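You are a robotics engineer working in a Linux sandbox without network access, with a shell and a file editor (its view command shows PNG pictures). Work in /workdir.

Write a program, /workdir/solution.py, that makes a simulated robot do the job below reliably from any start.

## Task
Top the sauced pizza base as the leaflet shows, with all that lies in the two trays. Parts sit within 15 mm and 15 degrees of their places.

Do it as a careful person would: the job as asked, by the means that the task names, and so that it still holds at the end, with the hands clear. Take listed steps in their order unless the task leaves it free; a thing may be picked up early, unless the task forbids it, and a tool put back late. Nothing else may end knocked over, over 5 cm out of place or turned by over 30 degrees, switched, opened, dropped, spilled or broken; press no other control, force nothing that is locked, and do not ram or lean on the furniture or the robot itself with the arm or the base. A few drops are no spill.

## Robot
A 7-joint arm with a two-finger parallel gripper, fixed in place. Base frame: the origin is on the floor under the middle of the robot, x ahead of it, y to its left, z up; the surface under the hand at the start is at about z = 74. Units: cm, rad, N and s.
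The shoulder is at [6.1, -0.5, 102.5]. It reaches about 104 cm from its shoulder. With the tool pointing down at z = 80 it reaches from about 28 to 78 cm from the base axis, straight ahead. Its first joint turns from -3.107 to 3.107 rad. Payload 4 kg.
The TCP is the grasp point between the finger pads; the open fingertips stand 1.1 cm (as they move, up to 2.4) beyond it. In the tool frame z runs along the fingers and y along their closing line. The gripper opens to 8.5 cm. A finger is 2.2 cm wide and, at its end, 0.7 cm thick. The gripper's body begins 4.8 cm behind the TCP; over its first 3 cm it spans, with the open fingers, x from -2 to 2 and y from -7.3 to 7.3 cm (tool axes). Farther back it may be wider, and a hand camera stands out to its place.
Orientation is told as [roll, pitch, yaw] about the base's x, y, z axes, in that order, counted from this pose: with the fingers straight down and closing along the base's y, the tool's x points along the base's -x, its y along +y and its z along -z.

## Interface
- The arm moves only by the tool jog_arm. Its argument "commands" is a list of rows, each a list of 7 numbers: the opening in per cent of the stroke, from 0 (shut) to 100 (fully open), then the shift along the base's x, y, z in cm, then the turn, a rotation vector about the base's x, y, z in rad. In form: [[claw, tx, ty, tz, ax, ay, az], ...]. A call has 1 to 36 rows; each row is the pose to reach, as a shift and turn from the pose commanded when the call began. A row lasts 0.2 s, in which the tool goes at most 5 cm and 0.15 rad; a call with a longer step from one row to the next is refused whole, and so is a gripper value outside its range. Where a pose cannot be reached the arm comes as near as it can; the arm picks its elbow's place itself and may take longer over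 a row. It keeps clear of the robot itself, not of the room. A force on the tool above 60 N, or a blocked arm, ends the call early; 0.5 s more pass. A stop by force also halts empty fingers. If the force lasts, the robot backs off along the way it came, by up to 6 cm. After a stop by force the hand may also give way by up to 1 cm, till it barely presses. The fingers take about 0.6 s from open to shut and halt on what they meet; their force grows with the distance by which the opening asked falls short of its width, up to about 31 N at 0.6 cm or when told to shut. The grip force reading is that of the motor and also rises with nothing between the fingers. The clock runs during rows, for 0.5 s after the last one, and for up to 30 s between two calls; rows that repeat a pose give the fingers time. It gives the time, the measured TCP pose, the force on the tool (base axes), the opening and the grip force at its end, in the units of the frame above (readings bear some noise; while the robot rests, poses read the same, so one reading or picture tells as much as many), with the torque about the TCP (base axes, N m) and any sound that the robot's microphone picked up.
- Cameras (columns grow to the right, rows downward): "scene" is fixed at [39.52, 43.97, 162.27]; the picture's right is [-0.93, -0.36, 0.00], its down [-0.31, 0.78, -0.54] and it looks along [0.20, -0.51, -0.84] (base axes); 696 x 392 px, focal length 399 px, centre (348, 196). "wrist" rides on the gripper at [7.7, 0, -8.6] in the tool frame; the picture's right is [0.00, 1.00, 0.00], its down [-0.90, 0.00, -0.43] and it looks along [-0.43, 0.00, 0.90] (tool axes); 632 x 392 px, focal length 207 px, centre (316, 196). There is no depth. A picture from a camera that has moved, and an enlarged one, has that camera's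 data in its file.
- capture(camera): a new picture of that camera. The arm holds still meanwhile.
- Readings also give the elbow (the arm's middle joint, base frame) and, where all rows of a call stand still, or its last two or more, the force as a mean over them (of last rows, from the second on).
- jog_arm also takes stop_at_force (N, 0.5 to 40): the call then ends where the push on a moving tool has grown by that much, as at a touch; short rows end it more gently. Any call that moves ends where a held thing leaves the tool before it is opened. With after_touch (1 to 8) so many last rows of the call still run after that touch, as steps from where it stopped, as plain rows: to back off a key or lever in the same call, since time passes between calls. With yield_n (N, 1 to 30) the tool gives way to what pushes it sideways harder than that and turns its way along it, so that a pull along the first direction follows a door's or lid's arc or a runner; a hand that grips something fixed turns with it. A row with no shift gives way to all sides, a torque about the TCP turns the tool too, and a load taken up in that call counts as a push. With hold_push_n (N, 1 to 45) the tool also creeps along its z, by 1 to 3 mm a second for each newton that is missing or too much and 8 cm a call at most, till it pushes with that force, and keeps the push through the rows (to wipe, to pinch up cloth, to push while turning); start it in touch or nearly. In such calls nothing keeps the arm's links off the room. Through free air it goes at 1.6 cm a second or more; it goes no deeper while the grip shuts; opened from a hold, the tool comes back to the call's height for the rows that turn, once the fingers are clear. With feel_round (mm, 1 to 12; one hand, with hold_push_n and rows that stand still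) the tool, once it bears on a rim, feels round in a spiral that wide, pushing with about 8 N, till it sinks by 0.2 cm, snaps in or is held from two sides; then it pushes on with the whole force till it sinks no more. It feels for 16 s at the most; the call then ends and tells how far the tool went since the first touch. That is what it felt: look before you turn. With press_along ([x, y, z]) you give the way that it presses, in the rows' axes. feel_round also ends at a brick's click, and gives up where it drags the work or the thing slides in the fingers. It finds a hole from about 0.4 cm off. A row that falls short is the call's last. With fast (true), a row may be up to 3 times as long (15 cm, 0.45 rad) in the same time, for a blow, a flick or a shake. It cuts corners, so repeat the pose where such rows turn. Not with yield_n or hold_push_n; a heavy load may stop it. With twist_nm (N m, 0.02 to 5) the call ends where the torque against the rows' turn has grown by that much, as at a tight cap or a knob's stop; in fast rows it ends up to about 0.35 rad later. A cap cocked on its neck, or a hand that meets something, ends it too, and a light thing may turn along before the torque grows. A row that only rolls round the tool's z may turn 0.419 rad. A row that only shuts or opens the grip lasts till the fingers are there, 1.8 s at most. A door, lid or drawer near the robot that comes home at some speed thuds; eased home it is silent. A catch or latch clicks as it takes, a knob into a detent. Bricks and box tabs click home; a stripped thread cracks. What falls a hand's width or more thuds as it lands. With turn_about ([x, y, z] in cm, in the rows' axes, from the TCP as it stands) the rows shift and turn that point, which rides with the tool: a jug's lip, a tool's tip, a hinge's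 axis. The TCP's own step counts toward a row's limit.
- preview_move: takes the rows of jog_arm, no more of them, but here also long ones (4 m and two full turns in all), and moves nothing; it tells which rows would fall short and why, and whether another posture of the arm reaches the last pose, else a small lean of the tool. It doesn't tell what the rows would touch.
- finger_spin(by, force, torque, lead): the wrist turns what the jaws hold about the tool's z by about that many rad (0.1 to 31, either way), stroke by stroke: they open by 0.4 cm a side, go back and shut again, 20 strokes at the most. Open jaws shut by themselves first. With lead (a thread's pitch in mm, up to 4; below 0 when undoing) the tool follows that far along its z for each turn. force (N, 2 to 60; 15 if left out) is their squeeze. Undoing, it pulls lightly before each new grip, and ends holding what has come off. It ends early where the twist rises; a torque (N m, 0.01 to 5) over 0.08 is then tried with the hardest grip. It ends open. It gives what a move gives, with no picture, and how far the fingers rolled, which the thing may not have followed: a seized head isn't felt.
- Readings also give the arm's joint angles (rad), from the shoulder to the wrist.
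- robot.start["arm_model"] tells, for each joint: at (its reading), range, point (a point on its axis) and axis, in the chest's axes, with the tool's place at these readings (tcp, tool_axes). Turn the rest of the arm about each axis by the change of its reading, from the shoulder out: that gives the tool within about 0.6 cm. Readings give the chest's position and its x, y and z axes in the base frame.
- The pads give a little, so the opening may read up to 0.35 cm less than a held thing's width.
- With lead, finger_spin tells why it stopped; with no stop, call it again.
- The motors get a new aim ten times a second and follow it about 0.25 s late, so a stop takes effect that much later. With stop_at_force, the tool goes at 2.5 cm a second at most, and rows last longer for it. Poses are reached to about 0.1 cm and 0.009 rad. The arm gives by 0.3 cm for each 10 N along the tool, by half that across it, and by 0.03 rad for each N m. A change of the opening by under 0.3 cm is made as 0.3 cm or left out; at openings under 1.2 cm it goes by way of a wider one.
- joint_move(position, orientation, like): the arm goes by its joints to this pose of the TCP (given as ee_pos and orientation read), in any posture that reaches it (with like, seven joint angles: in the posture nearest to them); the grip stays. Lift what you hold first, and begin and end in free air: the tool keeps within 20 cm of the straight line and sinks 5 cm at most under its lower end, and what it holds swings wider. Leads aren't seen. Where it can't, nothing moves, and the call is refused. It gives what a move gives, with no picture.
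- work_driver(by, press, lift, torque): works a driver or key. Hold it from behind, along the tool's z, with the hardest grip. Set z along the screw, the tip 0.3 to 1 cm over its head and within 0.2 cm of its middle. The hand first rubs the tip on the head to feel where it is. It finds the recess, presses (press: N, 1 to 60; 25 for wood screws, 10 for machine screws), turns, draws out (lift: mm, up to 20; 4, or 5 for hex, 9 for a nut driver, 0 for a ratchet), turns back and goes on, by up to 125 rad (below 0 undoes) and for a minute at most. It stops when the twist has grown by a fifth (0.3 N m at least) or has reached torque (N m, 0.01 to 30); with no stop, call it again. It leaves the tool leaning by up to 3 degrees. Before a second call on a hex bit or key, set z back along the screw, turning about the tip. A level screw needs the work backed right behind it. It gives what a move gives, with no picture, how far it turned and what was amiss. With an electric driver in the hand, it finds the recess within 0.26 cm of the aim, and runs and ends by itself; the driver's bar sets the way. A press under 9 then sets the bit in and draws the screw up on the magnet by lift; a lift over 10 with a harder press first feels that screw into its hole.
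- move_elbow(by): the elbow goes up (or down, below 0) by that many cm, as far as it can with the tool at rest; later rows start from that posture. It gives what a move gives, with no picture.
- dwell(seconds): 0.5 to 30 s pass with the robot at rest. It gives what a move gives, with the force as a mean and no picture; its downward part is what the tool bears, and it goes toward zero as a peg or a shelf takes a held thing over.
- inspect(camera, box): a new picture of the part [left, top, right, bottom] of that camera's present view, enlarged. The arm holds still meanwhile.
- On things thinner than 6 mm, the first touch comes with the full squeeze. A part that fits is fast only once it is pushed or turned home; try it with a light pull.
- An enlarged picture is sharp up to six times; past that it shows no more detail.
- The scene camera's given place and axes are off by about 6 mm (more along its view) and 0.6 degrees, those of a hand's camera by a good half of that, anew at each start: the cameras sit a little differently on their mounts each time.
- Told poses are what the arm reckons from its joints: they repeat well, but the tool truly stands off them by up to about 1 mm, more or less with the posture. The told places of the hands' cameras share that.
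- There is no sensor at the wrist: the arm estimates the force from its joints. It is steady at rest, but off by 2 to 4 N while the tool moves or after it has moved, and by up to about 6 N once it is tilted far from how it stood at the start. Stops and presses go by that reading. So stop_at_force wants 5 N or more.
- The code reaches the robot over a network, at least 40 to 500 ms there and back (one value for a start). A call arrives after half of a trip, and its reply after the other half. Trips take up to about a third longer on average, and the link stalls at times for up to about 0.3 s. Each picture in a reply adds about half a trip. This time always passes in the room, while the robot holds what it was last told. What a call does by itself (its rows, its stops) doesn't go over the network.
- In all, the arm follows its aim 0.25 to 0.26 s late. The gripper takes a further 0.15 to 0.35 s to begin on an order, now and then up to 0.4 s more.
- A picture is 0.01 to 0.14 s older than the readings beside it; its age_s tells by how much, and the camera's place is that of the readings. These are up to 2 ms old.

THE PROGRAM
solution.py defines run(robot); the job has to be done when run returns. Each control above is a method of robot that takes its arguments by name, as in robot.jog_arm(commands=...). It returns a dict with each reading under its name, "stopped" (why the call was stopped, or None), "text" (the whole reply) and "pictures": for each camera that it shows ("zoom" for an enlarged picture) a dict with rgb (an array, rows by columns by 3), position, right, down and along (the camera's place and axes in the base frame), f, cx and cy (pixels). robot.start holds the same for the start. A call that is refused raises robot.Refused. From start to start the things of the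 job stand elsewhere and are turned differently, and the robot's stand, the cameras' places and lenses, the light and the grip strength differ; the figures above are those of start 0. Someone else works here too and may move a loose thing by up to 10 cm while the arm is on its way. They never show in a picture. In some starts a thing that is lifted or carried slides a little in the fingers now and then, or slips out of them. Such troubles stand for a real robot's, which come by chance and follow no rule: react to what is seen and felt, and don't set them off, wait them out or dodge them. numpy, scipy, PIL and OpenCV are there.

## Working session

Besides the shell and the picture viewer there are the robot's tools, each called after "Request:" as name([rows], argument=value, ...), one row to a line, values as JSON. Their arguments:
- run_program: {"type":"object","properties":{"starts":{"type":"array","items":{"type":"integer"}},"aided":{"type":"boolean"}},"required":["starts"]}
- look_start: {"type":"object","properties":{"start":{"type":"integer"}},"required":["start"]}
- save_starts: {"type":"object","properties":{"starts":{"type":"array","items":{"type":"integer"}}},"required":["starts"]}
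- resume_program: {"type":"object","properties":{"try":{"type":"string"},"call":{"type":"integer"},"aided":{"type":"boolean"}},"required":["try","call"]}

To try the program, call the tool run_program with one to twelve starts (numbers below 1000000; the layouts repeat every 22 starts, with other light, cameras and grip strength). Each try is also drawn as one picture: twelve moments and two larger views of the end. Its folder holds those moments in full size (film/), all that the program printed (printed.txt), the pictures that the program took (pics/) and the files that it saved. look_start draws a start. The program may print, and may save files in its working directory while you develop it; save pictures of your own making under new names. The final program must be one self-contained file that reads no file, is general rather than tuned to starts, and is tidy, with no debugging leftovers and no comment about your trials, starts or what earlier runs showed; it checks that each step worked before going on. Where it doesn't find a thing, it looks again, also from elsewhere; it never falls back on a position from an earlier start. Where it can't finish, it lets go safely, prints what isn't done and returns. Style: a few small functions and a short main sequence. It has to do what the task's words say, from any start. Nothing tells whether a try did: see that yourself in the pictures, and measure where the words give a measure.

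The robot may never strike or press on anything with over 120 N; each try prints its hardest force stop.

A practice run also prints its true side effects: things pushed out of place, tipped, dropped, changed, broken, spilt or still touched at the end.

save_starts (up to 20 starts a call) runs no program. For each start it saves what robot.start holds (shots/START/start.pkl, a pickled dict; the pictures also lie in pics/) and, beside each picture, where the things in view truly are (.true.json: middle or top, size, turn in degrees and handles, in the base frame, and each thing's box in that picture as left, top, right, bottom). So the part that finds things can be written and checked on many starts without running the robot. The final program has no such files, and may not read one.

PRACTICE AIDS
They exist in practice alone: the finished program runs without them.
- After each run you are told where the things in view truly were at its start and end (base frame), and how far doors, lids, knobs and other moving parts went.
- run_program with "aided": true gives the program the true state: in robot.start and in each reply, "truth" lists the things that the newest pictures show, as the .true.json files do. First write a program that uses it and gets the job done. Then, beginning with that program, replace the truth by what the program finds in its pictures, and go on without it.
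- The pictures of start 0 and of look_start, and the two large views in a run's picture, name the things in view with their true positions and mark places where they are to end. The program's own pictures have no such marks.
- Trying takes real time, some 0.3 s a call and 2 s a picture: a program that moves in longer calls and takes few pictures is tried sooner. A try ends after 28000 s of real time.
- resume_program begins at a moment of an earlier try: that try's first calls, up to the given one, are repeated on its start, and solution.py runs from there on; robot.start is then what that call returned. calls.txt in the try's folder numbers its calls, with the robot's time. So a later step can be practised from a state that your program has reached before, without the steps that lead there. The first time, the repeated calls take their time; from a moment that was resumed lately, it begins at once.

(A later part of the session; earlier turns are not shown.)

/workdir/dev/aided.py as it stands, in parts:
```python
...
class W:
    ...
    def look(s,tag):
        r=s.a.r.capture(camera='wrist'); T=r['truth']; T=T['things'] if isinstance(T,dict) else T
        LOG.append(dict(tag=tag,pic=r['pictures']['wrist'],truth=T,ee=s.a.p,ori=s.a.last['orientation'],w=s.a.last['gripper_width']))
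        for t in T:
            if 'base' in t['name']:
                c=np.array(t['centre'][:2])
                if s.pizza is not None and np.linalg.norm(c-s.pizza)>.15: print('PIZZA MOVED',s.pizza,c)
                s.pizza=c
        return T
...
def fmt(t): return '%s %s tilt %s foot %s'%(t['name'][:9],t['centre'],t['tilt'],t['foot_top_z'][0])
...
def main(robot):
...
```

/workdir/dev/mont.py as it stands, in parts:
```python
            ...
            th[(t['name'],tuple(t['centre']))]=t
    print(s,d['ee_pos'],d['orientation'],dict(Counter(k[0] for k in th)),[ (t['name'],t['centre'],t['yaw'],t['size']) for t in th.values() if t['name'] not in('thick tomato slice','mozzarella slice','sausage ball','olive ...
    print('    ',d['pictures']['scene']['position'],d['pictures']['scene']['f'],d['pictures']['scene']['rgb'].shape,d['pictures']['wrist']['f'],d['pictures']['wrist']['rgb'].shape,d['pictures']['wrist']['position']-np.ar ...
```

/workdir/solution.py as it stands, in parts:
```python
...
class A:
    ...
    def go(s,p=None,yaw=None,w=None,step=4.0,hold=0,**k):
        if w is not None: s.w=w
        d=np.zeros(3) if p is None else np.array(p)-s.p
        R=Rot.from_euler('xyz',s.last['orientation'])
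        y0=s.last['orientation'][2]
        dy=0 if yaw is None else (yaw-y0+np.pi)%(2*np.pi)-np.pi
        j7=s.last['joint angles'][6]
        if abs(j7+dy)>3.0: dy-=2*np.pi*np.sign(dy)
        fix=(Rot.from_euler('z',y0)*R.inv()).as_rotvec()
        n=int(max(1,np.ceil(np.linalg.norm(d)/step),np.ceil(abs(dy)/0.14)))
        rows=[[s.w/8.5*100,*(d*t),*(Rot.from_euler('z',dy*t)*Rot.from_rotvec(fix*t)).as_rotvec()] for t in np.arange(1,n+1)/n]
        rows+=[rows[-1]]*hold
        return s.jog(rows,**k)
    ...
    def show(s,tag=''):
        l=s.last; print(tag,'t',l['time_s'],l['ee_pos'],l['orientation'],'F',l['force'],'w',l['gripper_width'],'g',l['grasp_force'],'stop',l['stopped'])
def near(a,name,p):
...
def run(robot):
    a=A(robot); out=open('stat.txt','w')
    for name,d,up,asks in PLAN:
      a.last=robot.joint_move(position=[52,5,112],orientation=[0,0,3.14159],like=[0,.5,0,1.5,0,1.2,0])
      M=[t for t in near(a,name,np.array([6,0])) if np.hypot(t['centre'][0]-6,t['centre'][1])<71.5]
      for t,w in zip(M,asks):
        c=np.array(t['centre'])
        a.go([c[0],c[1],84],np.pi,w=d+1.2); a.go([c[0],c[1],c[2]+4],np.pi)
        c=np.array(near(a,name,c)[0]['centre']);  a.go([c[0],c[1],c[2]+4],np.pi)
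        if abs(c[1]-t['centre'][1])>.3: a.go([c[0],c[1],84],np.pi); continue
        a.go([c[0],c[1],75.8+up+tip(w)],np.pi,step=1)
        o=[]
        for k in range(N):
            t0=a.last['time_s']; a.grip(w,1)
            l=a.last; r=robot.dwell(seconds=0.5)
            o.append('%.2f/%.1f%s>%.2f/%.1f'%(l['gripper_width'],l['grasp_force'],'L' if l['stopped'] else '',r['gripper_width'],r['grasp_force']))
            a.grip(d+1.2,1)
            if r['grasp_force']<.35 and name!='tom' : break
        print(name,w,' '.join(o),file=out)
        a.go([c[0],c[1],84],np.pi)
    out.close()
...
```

```bash
cd /workdir
cat > dev/main.py <<'E'
"""Top the sauced pizza base as the HOUSE PIZZA leaflet shows.

Parts are found by their round outlines in the hand camera's pictures.
Lengths are in cm and angles in rad, in the robot's base frame.
"""
from collections import namedtuple

import cv2
import numpy as np
from scipy.optimize import least_squares
from scipy.spatial.transform import Rotation

# outline: height of the round edge that the camera sees; squeeze: opening asked for the grip;
# tip_gap: height of the fingertips over the part's foot.
Kind = namedtuple("Kind", "name radius height outline squeeze tip_gap")
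TOMATO = Kind("tomato slice", 2.5, 1.0, 1.0, 4.7, 0.2)
MOZZARELLA = Kind("mozzarella slice", 1.75, 1.2, 1.2, 3.05, 0.25)
SAUSAGE = Kind("sausage ball", 1.5, 2.6, 1.3, 2.45, 0.7)
OLIVE = Kind("olive half", 1.08, 1.2, 0.7, 1.62, 0.25)

# The leaflet's steps. A place lies at a distance and bearing from the base's middle and at a
# level over the sauce; "jaws" is the bearing of the closing line that leaves the fingers room.
Place = namedtuple("Place", "kind distance bearing level jaws")
QUARTER = np.pi / 2
STACKS = [(0.0, QUARTER / 2)] + [(7.2, i * QUARTER) for i in (3, 2, 0, 1)]
PLAN = (
    [Place(TOMATO, d, b, 0.0, b + QUARTER) for d, b in STACKS]
    + [Place(MOZZARELLA, d, -b, TOMATO.height, b + QUARTER) for d, b in STACKS]
    + [Place(SAUSAGE, 8.0, i * QUARTER, 0.0, i * QUARTER) for i in (0.5, 1.5, 3.5, 2.5)]
    + [Place(OLIVE, 0.0, 0.0, TOMATO.height + MOZZARELLA.height, QUARTER)]
)

SAUCE_RADIUS, BASE_RADIUS = 10.65, 12.1
SAUCE_OVER_TRAY = 0.7
BOARD_HALF = (16.0, 42.0)
STROKE = 8.5
PIXELS_PER_CM = 10
TOOL_DOWN = np.diag([-1.0, 1.0, -1.0])
ELBOW_UP = [0.0, 0.5, 0.0, 1.5, 0.0, 1.2, 0.0]
SEATED, BELONGS = 0.75, 1.3
TRIES_PER_PLACE = 8


class Unfinished(Exception):
    """The job cannot be carried on."""


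def unit(angle):
    return np.array([np.cos(angle), np.sin(angle)])


def gap(a, b):
    """Level distance between two points."""
    return float(np.hypot(a[0] - b[0], a[1] - b[1]))


def tip_length(opening, lean):
    """How far the lowest corner of the fingertips stands under the TCP."""
    along = np.interp(opening, [2, 3, 4, 5, 6, 7, 8.5], [2.41, 2.35, 2.23, 2.07, 1.86, 1.6, 1.08])
    return along * np.cos(lean) + 1.1 * np.sin(lean)


# ---------------------------------------------------------------- the arm

class Arm:
    """Moves the tool, given by its position, its yaw and its lean about the closing line."""

    def __init__(self, robot):
        self.robot = robot
        self.opening = STROKE
        self.camera_error = np.zeros(6)
        model = robot.start["arm_model"]
        shoulder, elbow, wrist = np.array(model["point"])[[1, 3, 5]]
        self.shoulder = shoulder + robot.start["chest position"]
        self.reach = np.linalg.norm(elbow - shoulder) + np.linalg.norm(wrist - elbow) - 2.5
        self.hand_length = np.linalg.norm(wrist - model["tcp"])
        self.take_reading(robot.start)

    def take_reading(self, reading):
        """Count further moves from the pose that was measured."""
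        self.reading = reading
        self.position = np.array(reading["ee_pos"])
        self.angles = np.array(reading["orientation"])
        self.angles[2] %= 2 * np.pi

    @property
    def yaw(self):
        return self.angles[2]

    @property
    def lean(self):
        return self.angles[1]

    def move(self, position, yaw=None, lean=None, speed=18.0, **options):
        """Go in a straight line, starting and ending gently; tell whether the tool got there."""
        position = np.array(position, float)
        angles = np.array([0.0, self.lean if lean is None else lean, self.yaw if yaw is None else yaw])
        shift, turn = position - self.position, angles - self.angles
        count = int(1.6 * max(np.linalg.norm(shift) / (0.2 * speed), np.linalg.norm(turn) / 0.145)) + 1
        back = Rotation.from_euler("xyz", self.angles).inv()
        if count > 36:
            return (self.move(self.position + shift / 2, *(self.angles + turn / 2)[:0:-1], speed, **options)
                    and self.move(position, angles[2], angles[1], speed, **options))
        rows = [[100 * self.opening / STROKE, *(shift * t),
                 *(Rotation.from_euler("xyz", self.angles + turn * t) * back).as_rotvec()]
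                for t in (1 - np.cos(np.pi * np.arange(1, count + 1) / count)) / 2]
        self.take_reading(self.robot.jog_arm(commands=np.array(rows).tolist(), **options))
        arrived = not self.reading["stopped"] and np.linalg.norm(self.position - position) < 0.5
        if arrived:
            self.position, self.angles = position, angles
        return arrived

    def move_z(self, z, **options):
        return self.move([*self.position[:2], z], **options)

    def set_opening(self, opening):
        self.opening = opening
        self.reading = self.robot.jog_arm(commands=[[100 * opening / STROKE, 0, 0, 0, 0, 0, 0]])
        if self.reading["stopped"]:
            self.take_reading(self.reading)

    def raise_elbow(self, position):
        """Go by the joints to a posture that leaves the wrist free to turn both ways."""
        self.take_reading(self.robot.joint_move(position=[float(v) for v in position],
                                                orientation=[0.0, 0.0, np.pi], like=ELBOW_UP))

    def outward_yaw(self, point):
        """The yaw at which the camera stands on the far side of the fingers."""
        return np.pi + np.arctan2(point[1] - self.shoulder[1], point[0] - self.shoulder[0])

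    def lean_to_reach(self, point, yaw):
        """The least lean that brings a point within reach, or None."""
        for lean in np.arange(0, 0.55, 0.03):
            wrist = point + self.hand_length * np.append(np.sin(lean) * unit(yaw), np.cos(lean))
            if np.linalg.norm(wrist - self.shoulder) < self.reach:
                return lean
        return None

    def look(self):
        picture = self.robot.capture(camera="wrist")["pictures"]["wrist"]
        tool = Rotation.from_euler("xyz", self.reading["orientation"]).as_matrix() @ TOOL_DOWN
        return corrected({**picture, "tool": tool}, self.camera_error)


# ---------------------------------------------------------------- seeing

def corrected(picture, error):
    """The picture with its camera shifted and turned by an error given in the tool's axes."""
    turn = Rotation.from_rotvec(picture["tool"] @ error[3:])
    axes = {name: turn.apply(picture[name]) for name in ("right", "down", "along")}
    return {**picture, **axes, "position": picture["position"] + picture["tool"] @ error[:3]}


def project(picture, points):
    rays = np.asarray(points) - picture["position"]
    scale = picture["f"] / np.maximum(rays @ picture["along"], 1e-3)
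    return picture["cx"] + scale * (rays @ picture["right"]), picture["cy"] + scale * (rays @ picture["down"])


def on_level(picture, pixel, z):
    """Where the ray through a pixel meets the height z."""
    ray = (picture["along"] + picture["right"] * (pixel[0] - picture["cx"]) / picture["f"]
           + picture["down"] * (pixel[1] - picture["cy"]) / picture["f"])
    return picture["position"] + ray * (z - picture["position"][2]) / ray[2]


def top_view(picture, middle, half, z):
    """The level z seen from straight above: its colours, its points and which are in view."""
    steps = np.arange(-round(half * PIXELS_PER_CM), round(half * PIXELS_PER_CM) + 1) / PIXELS_PER_CM
    points = np.stack(np.meshgrid(middle[0] + steps, middle[1] + steps, [z], indexing="ij"), -1)[:, :, 0]
    u, v = (np.float32(c - 0.5) for c in project(picture, points))
    rgb = np.float32(picture["rgb"])
    grey = rgb[(rgb.min(2) > 0.75 * rgb.max(2)) & (rgb.min(2) > 60) & (rgb.max(2) < 245)]
    if len(grey):
        rgb *= grey.mean() / grey.mean(0)
    rows, columns = rgb.shape[:2]
    seen = (u > 1) & (u < columns - 2) & (v > 1) & (v < 0.72 * rows)
    return cv2.remap(rgb, u, v, cv2.INTER_LINEAR, borderMode=cv2.BORDER_REPLICATE), points, seen


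def edges(image, seen):
    """Edges as complex numbers: the angle is twice their normal's, the size nears 1 where sharp."""
    smooth = cv2.GaussianBlur(16 * np.sqrt(image), (0, 0), 1.0)
    slope = (cv2.Sobel(smooth, -1, 0, 1) + 1j * cv2.Sobel(smooth, -1, 1, 0)) / 8
    return seen * (slope ** 2).sum(2) / ((np.abs(slope) ** 2).sum(2) + 2.5 ** 2)


def find_circles(image, points, seen, radius, least_score, least_seen):
    """Middles of the round outlines of a radius, with their scores, best first."""
    size = int(radius * PIXELS_PER_CM) + 4
    x, y = np.mgrid[-size:size + 1, -size:size + 1]
    ring = np.exp(-0.5 * ((np.hypot(x, y) - radius * PIXELS_PER_CM) / 1.2) ** 2)
    ring /= ring.sum()
    wanted, found = ring * np.exp(2j * np.arctan2(y, x)), edges(image, seen)

    def summed(field, kernel):
        return cv2.filter2D(np.float32(field), -1, np.float32(kernel), borderType=cv2.BORDER_CONSTANT)

    score = summed(found.real, wanted.real) + summed(found.imag, wanted.imag)
    score /= np.maximum(summed(seen, ring), least_seen)
    circles = []
    for i, j in np.argwhere((score == cv2.dilate(score, np.ones((17, 17)))) & (score > least_score)):
        near = np.s_[max(i - 5, 0):i + 6, max(j - 5, 0):j + 6]
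        weight = np.maximum(score[near] - 0.85 * score[i, j], 0)
        circles.append((score[i, j], np.tensordot(weight, points[near], 2) / weight.sum()))
    return sorted(circles, key=lambda circle: -circle[0])


def ring_colour(image, points, middle, inner, outer):
    distance = np.hypot(points[..., 0] - middle[0], points[..., 1] - middle[1])
    return np.median(image[(distance >= inner) & (distance < outer)], axis=0) + 1


def looks_like(kind, inside, rim, around):
    """Whether the colours inside an outline, at its rim and around it fit the kind."""
    red, green, blue = rim if kind is TOMATO else inside
    if kind is TOMATO:
        return red > 1.04 * green and green - blue < 0.4 * (red - green)
    if kind is MOZZARELLA:
        return red < 1.2 * green and green > 0.97 * blue and green > 0.85 * around[1]
    if kind is SAUSAGE:
        return 1.25 * green < red < 2.0 * green and green - blue > 0.4 * (red - green)
    return red < 1.3 * green and red < 0.7 * around[0]


def find_parts(picture, kind, middle, half, foot_z):
    """Middles of the outlines of a kind's parts that stand at foot_z, the nearest first."""
    image, points, seen = top_view(picture, middle, half + 1.5 * kind.radius, foot_z + kind.outline)
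    parts = []
    for _, at in find_circles(image, points, seen, kind.radius, 0.55, 0.85):
        colours = [ring_colour(image, points, at, a * kind.radius, b * kind.radius)
                   for a, b in ((0, 0.8), (0.8, 0.95), (1.1, 1.35))]
        if gap(at, middle) < half and looks_like(kind, *colours):
            parts.append(at)
    return sorted(parts, key=lambda at: gap(at, middle))


def find_sauce(picture, middle, half, z, least_seen=0.6):
    """The score and middle of the sauced circle, or None."""
    image, points, seen = top_view(picture, middle, half + BASE_RADIUS, z)
    for score, at in find_circles(image, points, seen, SAUCE_RADIUS, 0.55, least_seen):
        inside, crust = (ring_colour(image[seen], points[seen], at, SAUCE_RADIUS + a, SAUCE_RADIUS + b)
                         for a, b in ((-0.9, -0.3), (0.3, 0.9)))
        if inside[0] / inside[1] > 1.3 * crust[0] / crust[1]:
            return score, at
    return None


def triangulate(sightings, z_near):
    """The point where two sightings (picture, point) cross, and by how much they miss."""
    def apart(z):
        first, second = (on_level(picture, project(picture, at), z) for picture, at in sightings)
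        return first - second, (first + second) / 2

    miss, rate = apart(z_near)[0], apart(z_near + 1)[0] - apart(z_near)[0]
    miss, point = apart(z_near - miss @ rate / (rate @ rate))
    return point, np.linalg.norm(miss)


# ---------------------------------------------------------------- the work place

class Bench:
    """What is known of the base, the trays and the places that are filled."""

    def __init__(self, middle):
        self.base = self.board = middle[:2]
        self.tray_z = middle[2] - SAUCE_OVER_TRAY
        self.turn = 0.0
        self.filled = []

    @property
    def sauce_z(self):
        return self.tray_z + SAUCE_OVER_TRAY

    def foot(self, place):
        return np.append(self.base + place.distance * unit(place.bearing + self.turn), self.sauce_z + place.level)

    def level_at(self, point):
        return self.sauce_z if gap(point, self.base) < BASE_RADIUS else self.tray_z

    def beside(self, ahead, left):
        return self.board + ahead * unit(self.turn) + left * unit(self.turn + QUARTER)

    def on_board(self, point):
        return all(abs((point[:2] - self.board) @ unit(self.turn + i * QUARTER)) < BOARD_HALF[i] for i in (0, 1))

    def is_loose(self, kind, point):
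        return all(place.kind is not kind or gap(point, self.foot(place)) > BELONGS for place in self.filled)

    def clear_z(self):
        """A height that clears the crust and every part that may be passed."""
        tops = [self.foot(place)[2] + place.kind.height for place in self.filled]
        return max([self.tray_z + SAUSAGE.height] + tops) + 0.9


def look_down(arm, bench, point, height=22.0, yaw=np.pi):
    """A picture of the things round a point, from a height over the trays."""
    target = np.append(point[:2] + 4 * unit(yaw), bench.tray_z + height)
    if arm.position[2] < bench.clear_z() + 4:
        arm.move_z(bench.clear_z() + 5)
    arm.move(target, yaw, 0.0)
    if abs(arm.reading["joint angles"][2]) > 0.4 and yaw == np.pi and height > 20:
        arm.raise_elbow(arm.position)
    return arm.look()


def find_bench(arm):
    """Find the base from high over the table, and the way the board lies."""
    arm.move_z(max(arm.position[2], 110.0))
    for spot in ((54, 5), (52, 28), (52, -22), (40, 5), (60, 5)):
        arm.raise_elbow([*spot, 112.0])
        picture = arm.look()
        found = [find_sauce(picture, spot, 32, z) for z in np.arange(72.0, 82.0, 0.75)]
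        if any(found):
            bench = Bench(max(filter(None, found), key=lambda circle: circle[0])[1])
            image, points, seen = top_view(picture, bench.base, 38, bench.tray_z)
            seen &= np.abs(points[..., 0] - bench.base[0]) < BOARD_HALF[0]
            bench.turn = np.angle((edges(image, seen) ** 2).sum()) / 4
            return bench
    raise Unfinished("the pizza base was not found")


def calibrate(arm, bench):
    """Fit the camera's seat on the hand and the trays' height to views of the slices."""
    tracks = []
    for left, yaw in ((-24, 2 * QUARTER), (-14, QUARTER), (14, 3 * QUARTER), (24, 2 * QUARTER), (0, 2 * QUARTER)):
        picture = look_down(arm, bench, bench.beside(0, left), 20.0 if left else 26.0, yaw)
        for kind in (TOMATO, MOZZARELLA):
            for at in filter(bench.on_board, find_parts(picture, kind, bench.board, 42, bench.tray_z)):
                track = next((t for t in tracks if t[0] is kind and gap(t[1], at) < 2.5), None)
                if track is None:
                    track = (kind, at, [])
                    tracks.append(track)
                track[2].append((picture, project(picture, at)))

    def disagreement(values):
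        error = np.insert(values[:5], 2, 0.0)
        misses = [0.03 * error / [0.4, 0.4, 0.4, 0.008, 0.008, 0.008]]
        for kind, _, sightings in tracks:
            points = np.array([on_level(corrected(picture, error), pixel, values[5] + kind.outline)
                               for picture, pixel in sightings])
            misses.append((points - points.mean(0)).ravel())
        return np.concatenate(misses)

    if sum(len(track[2]) > 1 for track in tracks) < 3:
        raise Unfinished("too few slices were found in the trays")
    fit = least_squares(disagreement, [0, 0, 0, 0, 0, bench.tray_z], loss="soft_l1", f_scale=0.1)
    arm.camera_error, bench.tray_z = np.insert(fit.x[:5], 2, 0.0), fit.x[5]


def feel_tray(arm, bench):
    """Touch the tray on both sides of a slice, so that heights hold for the fingertips."""
    for _ in range(TRIES_PER_PLACE):
        part = find_loose(arm, bench, TOMATO)
        if part is None or approach(arm, bench, TOMATO, part) is None:
            continue
        tip = tip_length(arm.opening, arm.lean)
        arm.move_z(bench.tray_z + tip - 1.5, speed=0.8, stop_at_force=6)
        error = arm.position[2] - tip + 0.03 - bench.tray_z
        if arm.reading["stopped"] and abs(error) < 1.0:
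            bench.tray_z += error
            arm.camera_error[2] -= error
            return
    raise Unfinished("the tray could not be felt")


def watch_base(bench, picture, least_seen=0.6):
    """Bring the base's position up to date; tell whether it was seen."""
    sauce = find_sauce(picture, bench.base, 12, bench.sauce_z, least_seen)
    if sauce and (least_seen > 0.5 or gap(sauce[1], bench.base) > 1.0):
        bench.base = sauce[1][:2]
    return sauce is not None


def is_seated(arm, bench, place, limit):
    """Whether a part lies in its place, looking from elsewhere if it isn't seen."""
    for height, yaw in ((20.0, np.pi), (14.0, 1.3 * np.pi), (17.0, 0.7 * np.pi)):
        picture = look_down(arm, bench, bench.base, height, yaw)
        watch_base(bench, picture)
        foot = bench.foot(place)
        if find_parts(picture, place.kind, foot, limit, foot[2]):
            return True
    return False


def find_loose(arm, bench, kind):
    """The part of a kind that is nearest to the base's middle and in no place yet, or None."""
    views = [(0, 0, 20.0), (0, 24, 22.0), (0, -24, 22.0), (0, 0, 13.0),
             (-4, 26, 13.0), (-4, -26, 13.0), (4, 14, 15.0), (4, -14, 15.0)]
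    for ahead, left, height in views:
        picture = look_down(arm, bench, bench.beside(ahead, left), height)
        parts = (find_parts(picture, kind, bench.base, BASE_RADIUS, bench.sauce_z)
                 + find_parts(picture, kind, bench.base, 48, bench.tray_z))
        for at in parts:
            on_its_level = abs(at[2] - kind.outline - bench.level_at(at)) < 0.1
            if on_its_level and bench.on_board(at) and bench.is_loose(kind, at):
                return at
    return None


# ---------------------------------------------------------------- picking and placing

def grip_pose(arm, picture, kind, at, opening):
    """The yaw and lean, within reach, at which the fingers come down on the barest ground."""
    image, points, seen = top_view(picture, at, 6, at[2] - kind.outline + 0.4)
    clutter = np.abs(edges(image, seen)) ** 2
    offset = points[..., :2] - at[:2]
    choices = []
    for swing in np.radians(np.arange(-90, 91, 10)):
        yaw = arm.outward_yaw(at) + swing
        lean = arm.lean_to_reach(at + [0, 0, 7], yaw)
        if lean is not None:
            across, along = np.abs(offset @ unit(yaw)), np.abs(offset @ unit(yaw + QUARTER))
            under = (across < 1.4) & (along > kind.radius + 0.5) & (along < opening / 2 + 1.1)
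            choices.append((clutter[under].mean() + 0.04 * abs(swing) + 0.5 * lean, yaw, lean))
    return min(choices)[1:] if choices else None


def approach(arm, bench, kind, at):
    """Bring the open fingers just over a part; give the middle of its foot, or None."""
    arm.opening = 2 * kind.radius + 1.3
    foot_z = at[2] - kind.outline
    hover_z = max(foot_z + 7.5, bench.clear_z() + 3)
    yaw = arm.outward_yaw(at)
    spot = np.append(at[:2] + 6.5 * unit(yaw), hover_z)
    arm.move(spot, yaw, arm.lean_to_reach(spot, yaw) or 0.0)
    first = arm.look()
    seen = find_parts(first, kind, at, 2.5, foot_z)
    pose = grip_pose(arm, first, kind, seen[0], arm.opening) if seen else None
    if pose is None or not arm.move([*seen[0][:2], hover_z], *pose):
        return None
    if not arm.move_z(foot_z + kind.height + 0.8 + tip_length(arm.opening, arm.lean), speed=6):
        return None
    second = arm.look()
    again = find_parts(second, kind, seen[0], 1.6, foot_z)
    if not again:
        return None
    at, miss = triangulate([(first, seen[0]), (second, again[0])], seen[0][2])
    if miss > 0.4:
        return None
    if abs(at[2] - seen[0][2]) < 0.3:
        at = (seen[0] + again[0]) / 2
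    return at - [0, 0, kind.outline]


def holds(arm, kind, drop):
    """Whether the part is in the hand, its foot `drop` under the TCP: felt, or else seen."""
    if kind is not TOMATO:
        return arm.reading["grasp_force"] > 2.0
    return bool(find_parts(arm.look(), kind, arm.position, 1.2, arm.position[2] - drop))


def carry(arm, kind, drop, foot, yaw=None, speed=14.0):
    """Bring the held part's foot to a point; tell whether it is still in the hand there."""
    for _ in range(4):
        arrived = arm.move(np.add(foot, [0, 0, drop]), yaw, speed=speed)
        if not holds(arm, kind, drop):
            return False
        if arrived:
            return True
    return False


def pick(arm, bench, kind, at):
    """Grip a part and lift it; give how far its foot hangs under the TCP, or None."""
    foot = approach(arm, bench, kind, at)
    if foot is None:
        return None
    drop = kind.tip_gap + tip_length(kind.squeeze + 0.2, arm.lean)
    arm.move([*foot[:2], arm.position[2]])
    if not arm.move(foot + [0, 0, drop], speed=2.0, stop_at_force=6):
        return None
    arm.set_opening(kind.squeeze)
    arm.reading = arm.robot.dwell(seconds=1.5)
    return drop if carry(arm, kind, drop, [*foot[:2], bench.clear_z()], speed=5.0) else None


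def put(arm, bench, place, drop):
    """Carry the held part over its place and lower it."""
    yaw = place.jaws + bench.turn + QUARTER
    yaw += np.pi * round((np.pi + 0.05 * (arm.yaw - np.pi) - yaw) / np.pi)
    for _ in range(3):
        foot = bench.foot(place)
        if not carry(arm, place.kind, drop, [*foot[:2], bench.clear_z()], yaw):
            return
        watch_base(bench, arm.look(), least_seen=0.25)
        if gap(foot, bench.foot(place)) < 0.1:
            break
    for _ in range(2):
        if arm.move_z(foot[2] + drop + 0.15, speed=2.5, stop_at_force=6) or "left" not in str(arm.reading["stopped"]):
            return


def let_go(arm, bench, kind):
    """Open the fingers and draw them straight up."""
    arm.set_opening(max(arm.opening, 2 * kind.radius + 1.0))
    if arm.position[2] < bench.clear_z() + 4:
        arm.move_z(bench.clear_z() + 5, speed=8.0)


def fill(arm, bench, place):
    """Put a part into a place and see that it lies there."""
    for _ in range(TRIES_PER_PLACE):
        at = find_loose(arm, bench, place.kind)
        if at is None:
            break
        drop = pick(arm, bench, place.kind, at)
        if drop is not None:
            put(arm, bench, place, drop)
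        let_go(arm, bench, place.kind)
        if drop is not None and is_seated(arm, bench, place, SEATED):
            bench.filled.append(place)
            return
    raise Unfinished(f"a {place.kind.name} could not be put in its place")


def run(robot):
    arm = Arm(robot)
    try:
        bench = find_bench(arm)
        calibrate(arm, bench)
        feel_tray(arm, bench)
        for place in PLAN:
            fill(arm, bench, place)
        print("The pizza is topped.")
    except Unfinished as reason:
        print("Not done:", reason)
E
cat > dev/wrap.py <<'E'


# ======== development wrapper
import pickle as _pk, functools as _ft
_LOG=[]; _ST={'truth':None,'tag':'','t':0}
np.set_printoptions(precision=2,suppress=True,linewidth=200)
_out=[]
def _p(*a): _out.append(' '.join(str(x) for x in a))
class _R:
    def __init__(s,r): s._r=r; s.start=r.start; s.Refused=r.Refused; s.last=r.start; s.n=0
    def __getattr__(s,n):
        f=getattr(s._r,n)
        def g(**k):
            r=f(**k); s.n+=1
            if 'ee_pos' in r: s.last=r; _ST['t']=r['time_s']
            if r.get('stopped'): _p('   stop#%d'%s.n,r['stopped'][:62],r['ee_pos'],'w',r['gripper_width'],r['grasp_force'],'F',r['force'])
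            if 'out of reach' in r['text']: _p('   REACH#%d'%s.n,r['ee_pos'],r['joint angles'])
            if 'sound' in r['text'] or 'thud' in r['text']: _p('   SOUND',[l for l in r['text'].split('\n') if 'sound' in l or 'thud' in l])
            if n=='capture':
                T=r.get('truth'); _ST['truth']=T['things'] if isinstance(T,dict) else T
            if n=='dwell': _p('   grip#%d'%s.n,'%.2f/%.1f > %.2f/%.1f'%(*_ST.get('g',(0,0)),r['gripper_width'],r['grasp_force']))
            if 'ee_pos' in r: _ST['g']=(r['gripper_width'],r['grasp_force'])
            _ST['n']=s.n
            return r
        return g
def _true(kind,at):
    T=[t for t in (_ST['truth'] or []) if kind.name in t['name']]
    if not T or at is None: return ''
    t=min(T,key=lambda t:gap(t['centre'],at)); return 'true %s tilt %s'%(np.array(t['centre'][:2]+[t['foot_top_z'][0]])-at,t['tilt'])
_look=Arm.look
def _l(s):
    p=_look(s)
    import sys
    _LOG.append(dict(tag=sys._getframe(1).f_code.co_name+'/'+sys._getframe(2).f_code.co_name,pic={**p,'rgb':None},png=cv2.imencode('.png',p['rgb'])[1],truth=_ST['truth'],ee=s.position.copy(),ang=s.angles.copy(),w=s.opening,n=_ST['n']))
    return p
Arm.look=_l
def _hook(name,fmt):
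    if name not in globals(): return
    f=globals()[name]
    def g(*a,**k):
        r=f(*a,**k); m=fmt(r,*a)
        if m: _p('%s#%d'%(name,_ST['n']),m)
        return r
    globals()[name]=g
_hook('find_bench',lambda r,arm:'%s z %.2f turn %.3f'%(r.base,r.tray_z,r.turn))
_hook('calibrate',lambda r,arm,b:'%s %s z %.2f'%(arm.camera_error[:3],arm.camera_error[3:]*57.3,b.tray_z))
_hook('feel_tray',lambda r,arm,b:'z %.2f'%b.tray_z)
_hook('approach',lambda r,arm,b,kind,at,*x:'%s %s -> %s yaw %.0f lean %.0f %s'%(kind.name[:3],at,r,arm.yaw*57.3,arm.lean*57.3,_true(kind,r if r is not None else at)))
_hook('find_loose',lambda r,arm,b,kind,*x:'NONE '+kind.name if r is None else '')
_hook('holds',lambda r,arm,kind,drop,*x:('' if r else 'EMPTY ')+'%s %s %s'%(arm.reading['gripper_width'],arm.reading['grasp_force'],_true(kind,arm.position-[0,0,drop]) if kind is TOMATO else ''))
_hook('is_seated',lambda r,arm,b,place,*x:'%s %s base %s %s t=%.0f'%(r,place.kind.name[:3],b.base,_true(place.kind,b.foot(place)),_ST['t']))
_run=run
def run(robot):
    try: _run(_R(robot))
    finally:
        _pk.dump(_LOG,open('log.pkl','wb')); open('trace.txt','w').write('\n'.join(_out)+'\n')
E
echo 'cd /workdir; cat dev/main.py dev/wrap.py > solution.py' > dev/build.sh; sh dev/build.sh; python3 -c "import solution"
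```

```text
(no output)
```

Request:
run_program(starts=[0], aided=true)

```text
start 0: the program ran to its end; ended at 738 s after 363 calls; force stops 0; side effects: pz olive broken; picture: runs/011_start0/film.png
truly, at the start (base frame, cm): thick tomato slice middle [54.6, 18.2, 76.3], turned -90.0 degrees; thick tomato slice middle [54.6, 26.8, 76.3], turned -67.0 degrees; thick tomato slice middle [63.0, 18.2, 76.3], turned -44.0 degrees; thick tomato slice middle [63.0, 26.8, 76.3], turned -21.0 degrees; thick tomato slice middle [71.4, 18.2, 76.3], turned 2.0 degrees; mozzarella slice middle [55.0, -24.1, 76.4], turned -90.0 degrees; mozzarella slice middle [55.0, -30.5, 76.4], turned -90.0 degrees; mozzarella slice middle [55.0, -36.9, 76.4], turned -90.0 degrees; mozzarella slice middle [63.0, -24.1, 76.4], turned -90.0 degrees; mozzarella slice middle [63.0, -30.5, 76.4], turned -90.0 degrees; sausage ball middle [63.0, -36.9, 77.1], turned -90.0 degrees; sausage ball middle [71.0, -24.1, 77.1], turned -20.0 degrees; sausage ball middle [71.0, -30.5, 77.1], turned 50.0 degrees; sausage ball middle [71.0, -36.9, 77.1], turned 120.0 degrees; olive half middle [71.4, 26.8, 76.4], turned -90.0 degrees; sauced pizza base middle [63.0, -4.0, 76.5], turned -90.0 degrees
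truly, at the end (base frame, cm): thick tomato slice middle [55.9, -4.1, 77.0], turned -132.0 degrees; thick tomato slice middle [63.1, 3.2, 77.0], turned -36.0 degrees; thick tomato slice middle [63.1, -4.4, 77.0], turned -47.0 degrees; thick tomato slice middle [70.3, -4.0, 77.0], turned -86.0 degrees; thick tomato slice middle [63.0, -11.1, 77.0], turned 56.0 degrees; mozzarella slice middle [63.0, 3.0, 78.1], turned -134.0 degrees; mozzarella slice middle [70.3, -3.9, 78.1], turned -68.0 degrees; mozzarella slice middle [63.1, -11.3, 78.1], turned -143.0 degrees; mozzarella slice middle [63.1, -4.0, 78.1], turned 8.0 degrees; mozzarella slice middle [55.9, -4.0, 78.1], turned -62.0 degrees; sausage ball middle [68.9, -9.5, 77.8], turned -9.0 degrees; sausage ball middle [68.8, 1.6, 77.8], turned -45.0 degrees; sausage ball middle [57.5, 1.7, 77.8], turned 90.0 degrees; sausage ball middle [57.5, -9.8, 77.8], turned 115.0 degrees; olive half middle [63.6, -4.1, 79.3], turned -112.0 degrees; sauced pizza base middle [63.0, -4.0, 76.5], turned -90.0 degrees
The pizza is topped.
```

```bash
cd /workdir; cat runs/011_start0/trace.txt | cut -c1-170
```

```text
find_bench#3 [63.04 -4.64] z 75.05 turn 0.003
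calibrate#13 [-0.44 -0.27  0.  ] [-0.03  0.49 -0.12] z 76.06
approach#20 tom [62.9  18.08 77.06] -> [62.93 18.08 76.06] yaw 238 lean 0 true [ 0.07  0.12 -0.26] tilt 0
   stop#21 stopped in row 24: the force on the tool changed by as much as [62.9, 18.0, 77.58] w 6.32 0.0 F [0.6, 0.2, 1.8]
feel_tray#21 z 75.83
approach#29 tom [62.9  18.09 76.83] -> [62.95 18.09 75.83] yaw 228 lean 0 true [ 0.05  0.11 -0.03] tilt 0
   grip#33 4.68/1.5 > 4.72/1.5
holds#35 4.68 1.3 true [ 0.05  0.11 -0.13] tilt 0
holds#37 4.72 1.3 true [ 0.06  0.14 -0.13] tilt 0
is_seated#43 True tom base [62.99 -4.08] true [ 0.11 -0.32 -0.03] tilt 0 t=106
approach#50 tom [71.28 18.01 76.83] -> [71.33 18.07 75.83] yaw 216 lean 0 true [ 0.07  0.13 -0.03] tilt 0
   grip#54 4.76/1.4 > 4.76/1.2
holds#56 4.72 1.8 true [ 0.07  0.13 -0.13] tilt 0
holds#58 4.72 1.1 true [-0.01  0.18 -0.13] tilt 0
is_seated#64 True tom base [63.  -4.1] true [-0.02  0.2  -0.03] tilt 0 t=146
approach#71 tom [54.5  18.12 76.83] -> [54.53 18.07 75.83] yaw 221 lean 0 true [ 0.07  0.13 -0.03] tilt 0
   grip#75 4.64/2.3 > 4.64/2.2
holds#77 4.64 1.7 true [ 0.07  0.23 -0.13] tilt 0
holds#79 4.64 1.6 true [ 0.1   0.13 -0.13] tilt 0
is_seated#85 True tom base [63.02 -4.14] true [ 0.08  0.06 -0.03] tilt 0 t=184
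approach#92 tom [62.89 26.68 76.83] -> [62.95 26.69 75.83] yaw 246 lean 0 true [ 0.05  0.11 -0.03] tilt 0
   grip#96 4.72/1.2 > 4.72/1.2
holds#98 4.72 1.2 true [ 0.05  0.11 -0.13] tilt 0
holds#100 4.72 1.5 true [ 0.08  0.11 -0.13] tilt 0
is_seated#106 True tom base [63.08 -4.12] true [ 0.02  0.1  -0.03] tilt 0 t=224
approach#113 tom [54.53 26.63 76.83] -> [54.56 26.67 75.83] yaw 239 lean 0 true [ 0.04  0.13 -0.03] tilt 0
   grip#117 4.76/2.0 > 4.76/1.7
holds#119 4.76 1.3 true [ 0.04  0.13 -0.03] tilt 0
holds#121 4.76 1.1 true [ 0.04  0.12 -0.03] tilt 0
is_seated#127 True tom base [63.05 -4.08] true [ 0.08  0.08 -0.03] tilt 0 t=265
approach#134 moz [ 62.89 -24.17  77.03] -> [ 62.9  -24.16  75.83] yaw 127 lean 0 true [ 0.1   0.06 -0.03] tilt 0
   grip#138 3.32/8.1 > 3.32/7.6
holds#139 3.32 8.1 
holds#140 3.32 8.1 
is_seated#146 True moz base [63.05 -4.08] true [ 0.05  0.08 -0.03] tilt 0 t=302
approach#153 moz [ 54.92 -24.15  77.03] -> [ 54.91 -24.13  75.83] yaw 134 lean 0 true [ 0.09  0.03 -0.03] tilt 0
   grip#157 3.28/10.0 > 3.28/9.6
holds#158 3.28 9.8 
holds#159 3.28 9.6 
is_seated#165 True moz base [63.09 -4.07] true [-0.06 -0.13 -0.03] tilt 0 t=340
approach#172 moz [ 62.89 -30.57  77.03] -> [ 62.93 -30.55  75.83] yaw 152 lean 0 true [ 0.07  0.05 -0.03] tilt 0
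   grip#176 3.28/10.0 > 3.28/9.8
holds#177 3.28 9.4 
holds#178 3.28 9.7 
is_seated#184 True moz base [63.06 -4.06] true [ 0.04  0.08 -0.03] tilt 0 t=375
approach#191 moz [ 54.91 -30.52  77.03] -> [ 54.94 -30.53  75.83] yaw 158 lean 0 true [ 0.06  0.03 -0.03] tilt 0
   grip#195 3.32/7.7 > 3.32/8.3
holds#196 3.32 8.3 
holds#197 3.32 8.2 
is_seated#203 True moz base [63.06 -4.11] true [ 0.04  0.18 -0.03] tilt 0 t=412
approach#210 moz [ 54.92 -36.92  77.03] -> [ 54.94 -36.91  75.83] yaw 143 lean 0 true [ 0.06  0.01 -0.03] tilt 0
   grip#214 3.32/10.1 > 3.32/9.6
holds#215 3.32 9.7 
holds#216 3.32 9.9 
is_seated#222 True moz base [63.05 -4.09] true [ 0.03 -0.01 -0.03] tilt 0 t=450
approach#229 sau [ 70.98 -24.69  77.13] -> [ 70.86 -24.15  76.25] yaw 160 lean 0 true [ 0.14  0.05 -0.45] tilt 0
   grip#233 2.84/14.0 > 2.84/13.8
holds#234 2.84 14.4 
holds#235 2.84 14.4 
is_seated#241 True sau base [63.09 -4.06] true [ 0.07 -0.01 -0.03] tilt 0 t=487
approach#248 sau [ 71.06 -31.44  77.13] -> [ 70.93 -30.58  76.2 ] yaw 185 lean 3 true [ 0.07  0.08 -0.4 ] tilt 0
   grip#252 2.80/12.8 > 2.80/12.6
holds#253 2.8 12.8 
holds#254 2.8 12.7 
   stop#256 stopped in row 11: the force on the tool changed by as much as [57.46, 1.62, 79.95] w 2.8 12.4 F [0.8, 0.4, 1.5]
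is_seated#260 True sau base [63.07 -4.05] true [ 0.1   0.12 -0.03] tilt 0 t=526
approach#271 sau [ 62.86 -36.97  77.13] -> [ 62.79 -36.92  75.83] yaw 147 lean 0 true [ 0.21  0.02 -0.03] tilt 0
   grip#275 2.76/10.3 > 2.76/11.1
holds#276 2.76 10.6 
holds#277 2.76 10.9 
is_seated#283 True sau base [63.11 -4.08] true [ 0.11  0.21 -0.03] tilt 0 t=574
approach#290 sau [ 70.72 -35.4   77.13] -> [ 70.89 -36.92  76.14] yaw 141 lean 9 true [ 0.11  0.02 -0.34] tilt 0
   grip#294 2.72/11.3 > 2.72/11.3
holds#295 2.72 11.2 
holds#296 2.72 11.7 
   stop#298 stopped in row 11: the force on the tool changed by as much as [57.47, -9.72, 80.05] w 2.72 11.1 F [0.3, -0.1, 1.3]
is_seated#302 True sau base [63.08 -4.09] true [ 0.06 -0.04 -0.03] tilt 0 t=613
approach#309 oli [71.12 25.36 76.53] -> [71.25 26.63 75.36] yaw 203 lean 2 true [0.15 0.17 0.44] tilt 0
   stop#312 stopped in row 1: the held thing left the tool; the commanded  [71.16, 26.67, 78.2] w 1.96 2.3 F [-0.3, 0.0, 3.1]
   grip#313 1.96/2.3 > 1.64/0.0
holds#314 EMPTY 1.64 0.0 
approach#323 oli [71.11 25.43 76.53] -> [71.25 26.74 75.24] yaw 203 lean 2 true [0.15 0.16 0.56] tilt 0
   grip#327 1.64/0.8 > 1.64/0.5
holds#328 EMPTY 1.64 0.1 
approach#337 oli [71.11 25.49 76.53] -> [71.22 26.72 75.24] yaw 203 lean 2 true [0.18 0.18 0.56] tilt 0
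   grip#341 1.68/1.3 > 1.68/0.7
holds#342 EMPTY 1.64 0.1 
approach#351 oli [71.11 25.45 76.53] -> [71.23 26.71 75.17] yaw 203 lean 2 true [0.17 0.19 0.63] tilt 0
   grip#355 1.52/3.8 > 1.52/3.5
holds#356 1.52 3.8 
holds#357 1.52 3.5 
is_seated#363 True oli base [63.1  -4.09] true [ 0.5  -0.01 -0.03] tilt 0 t=737
```

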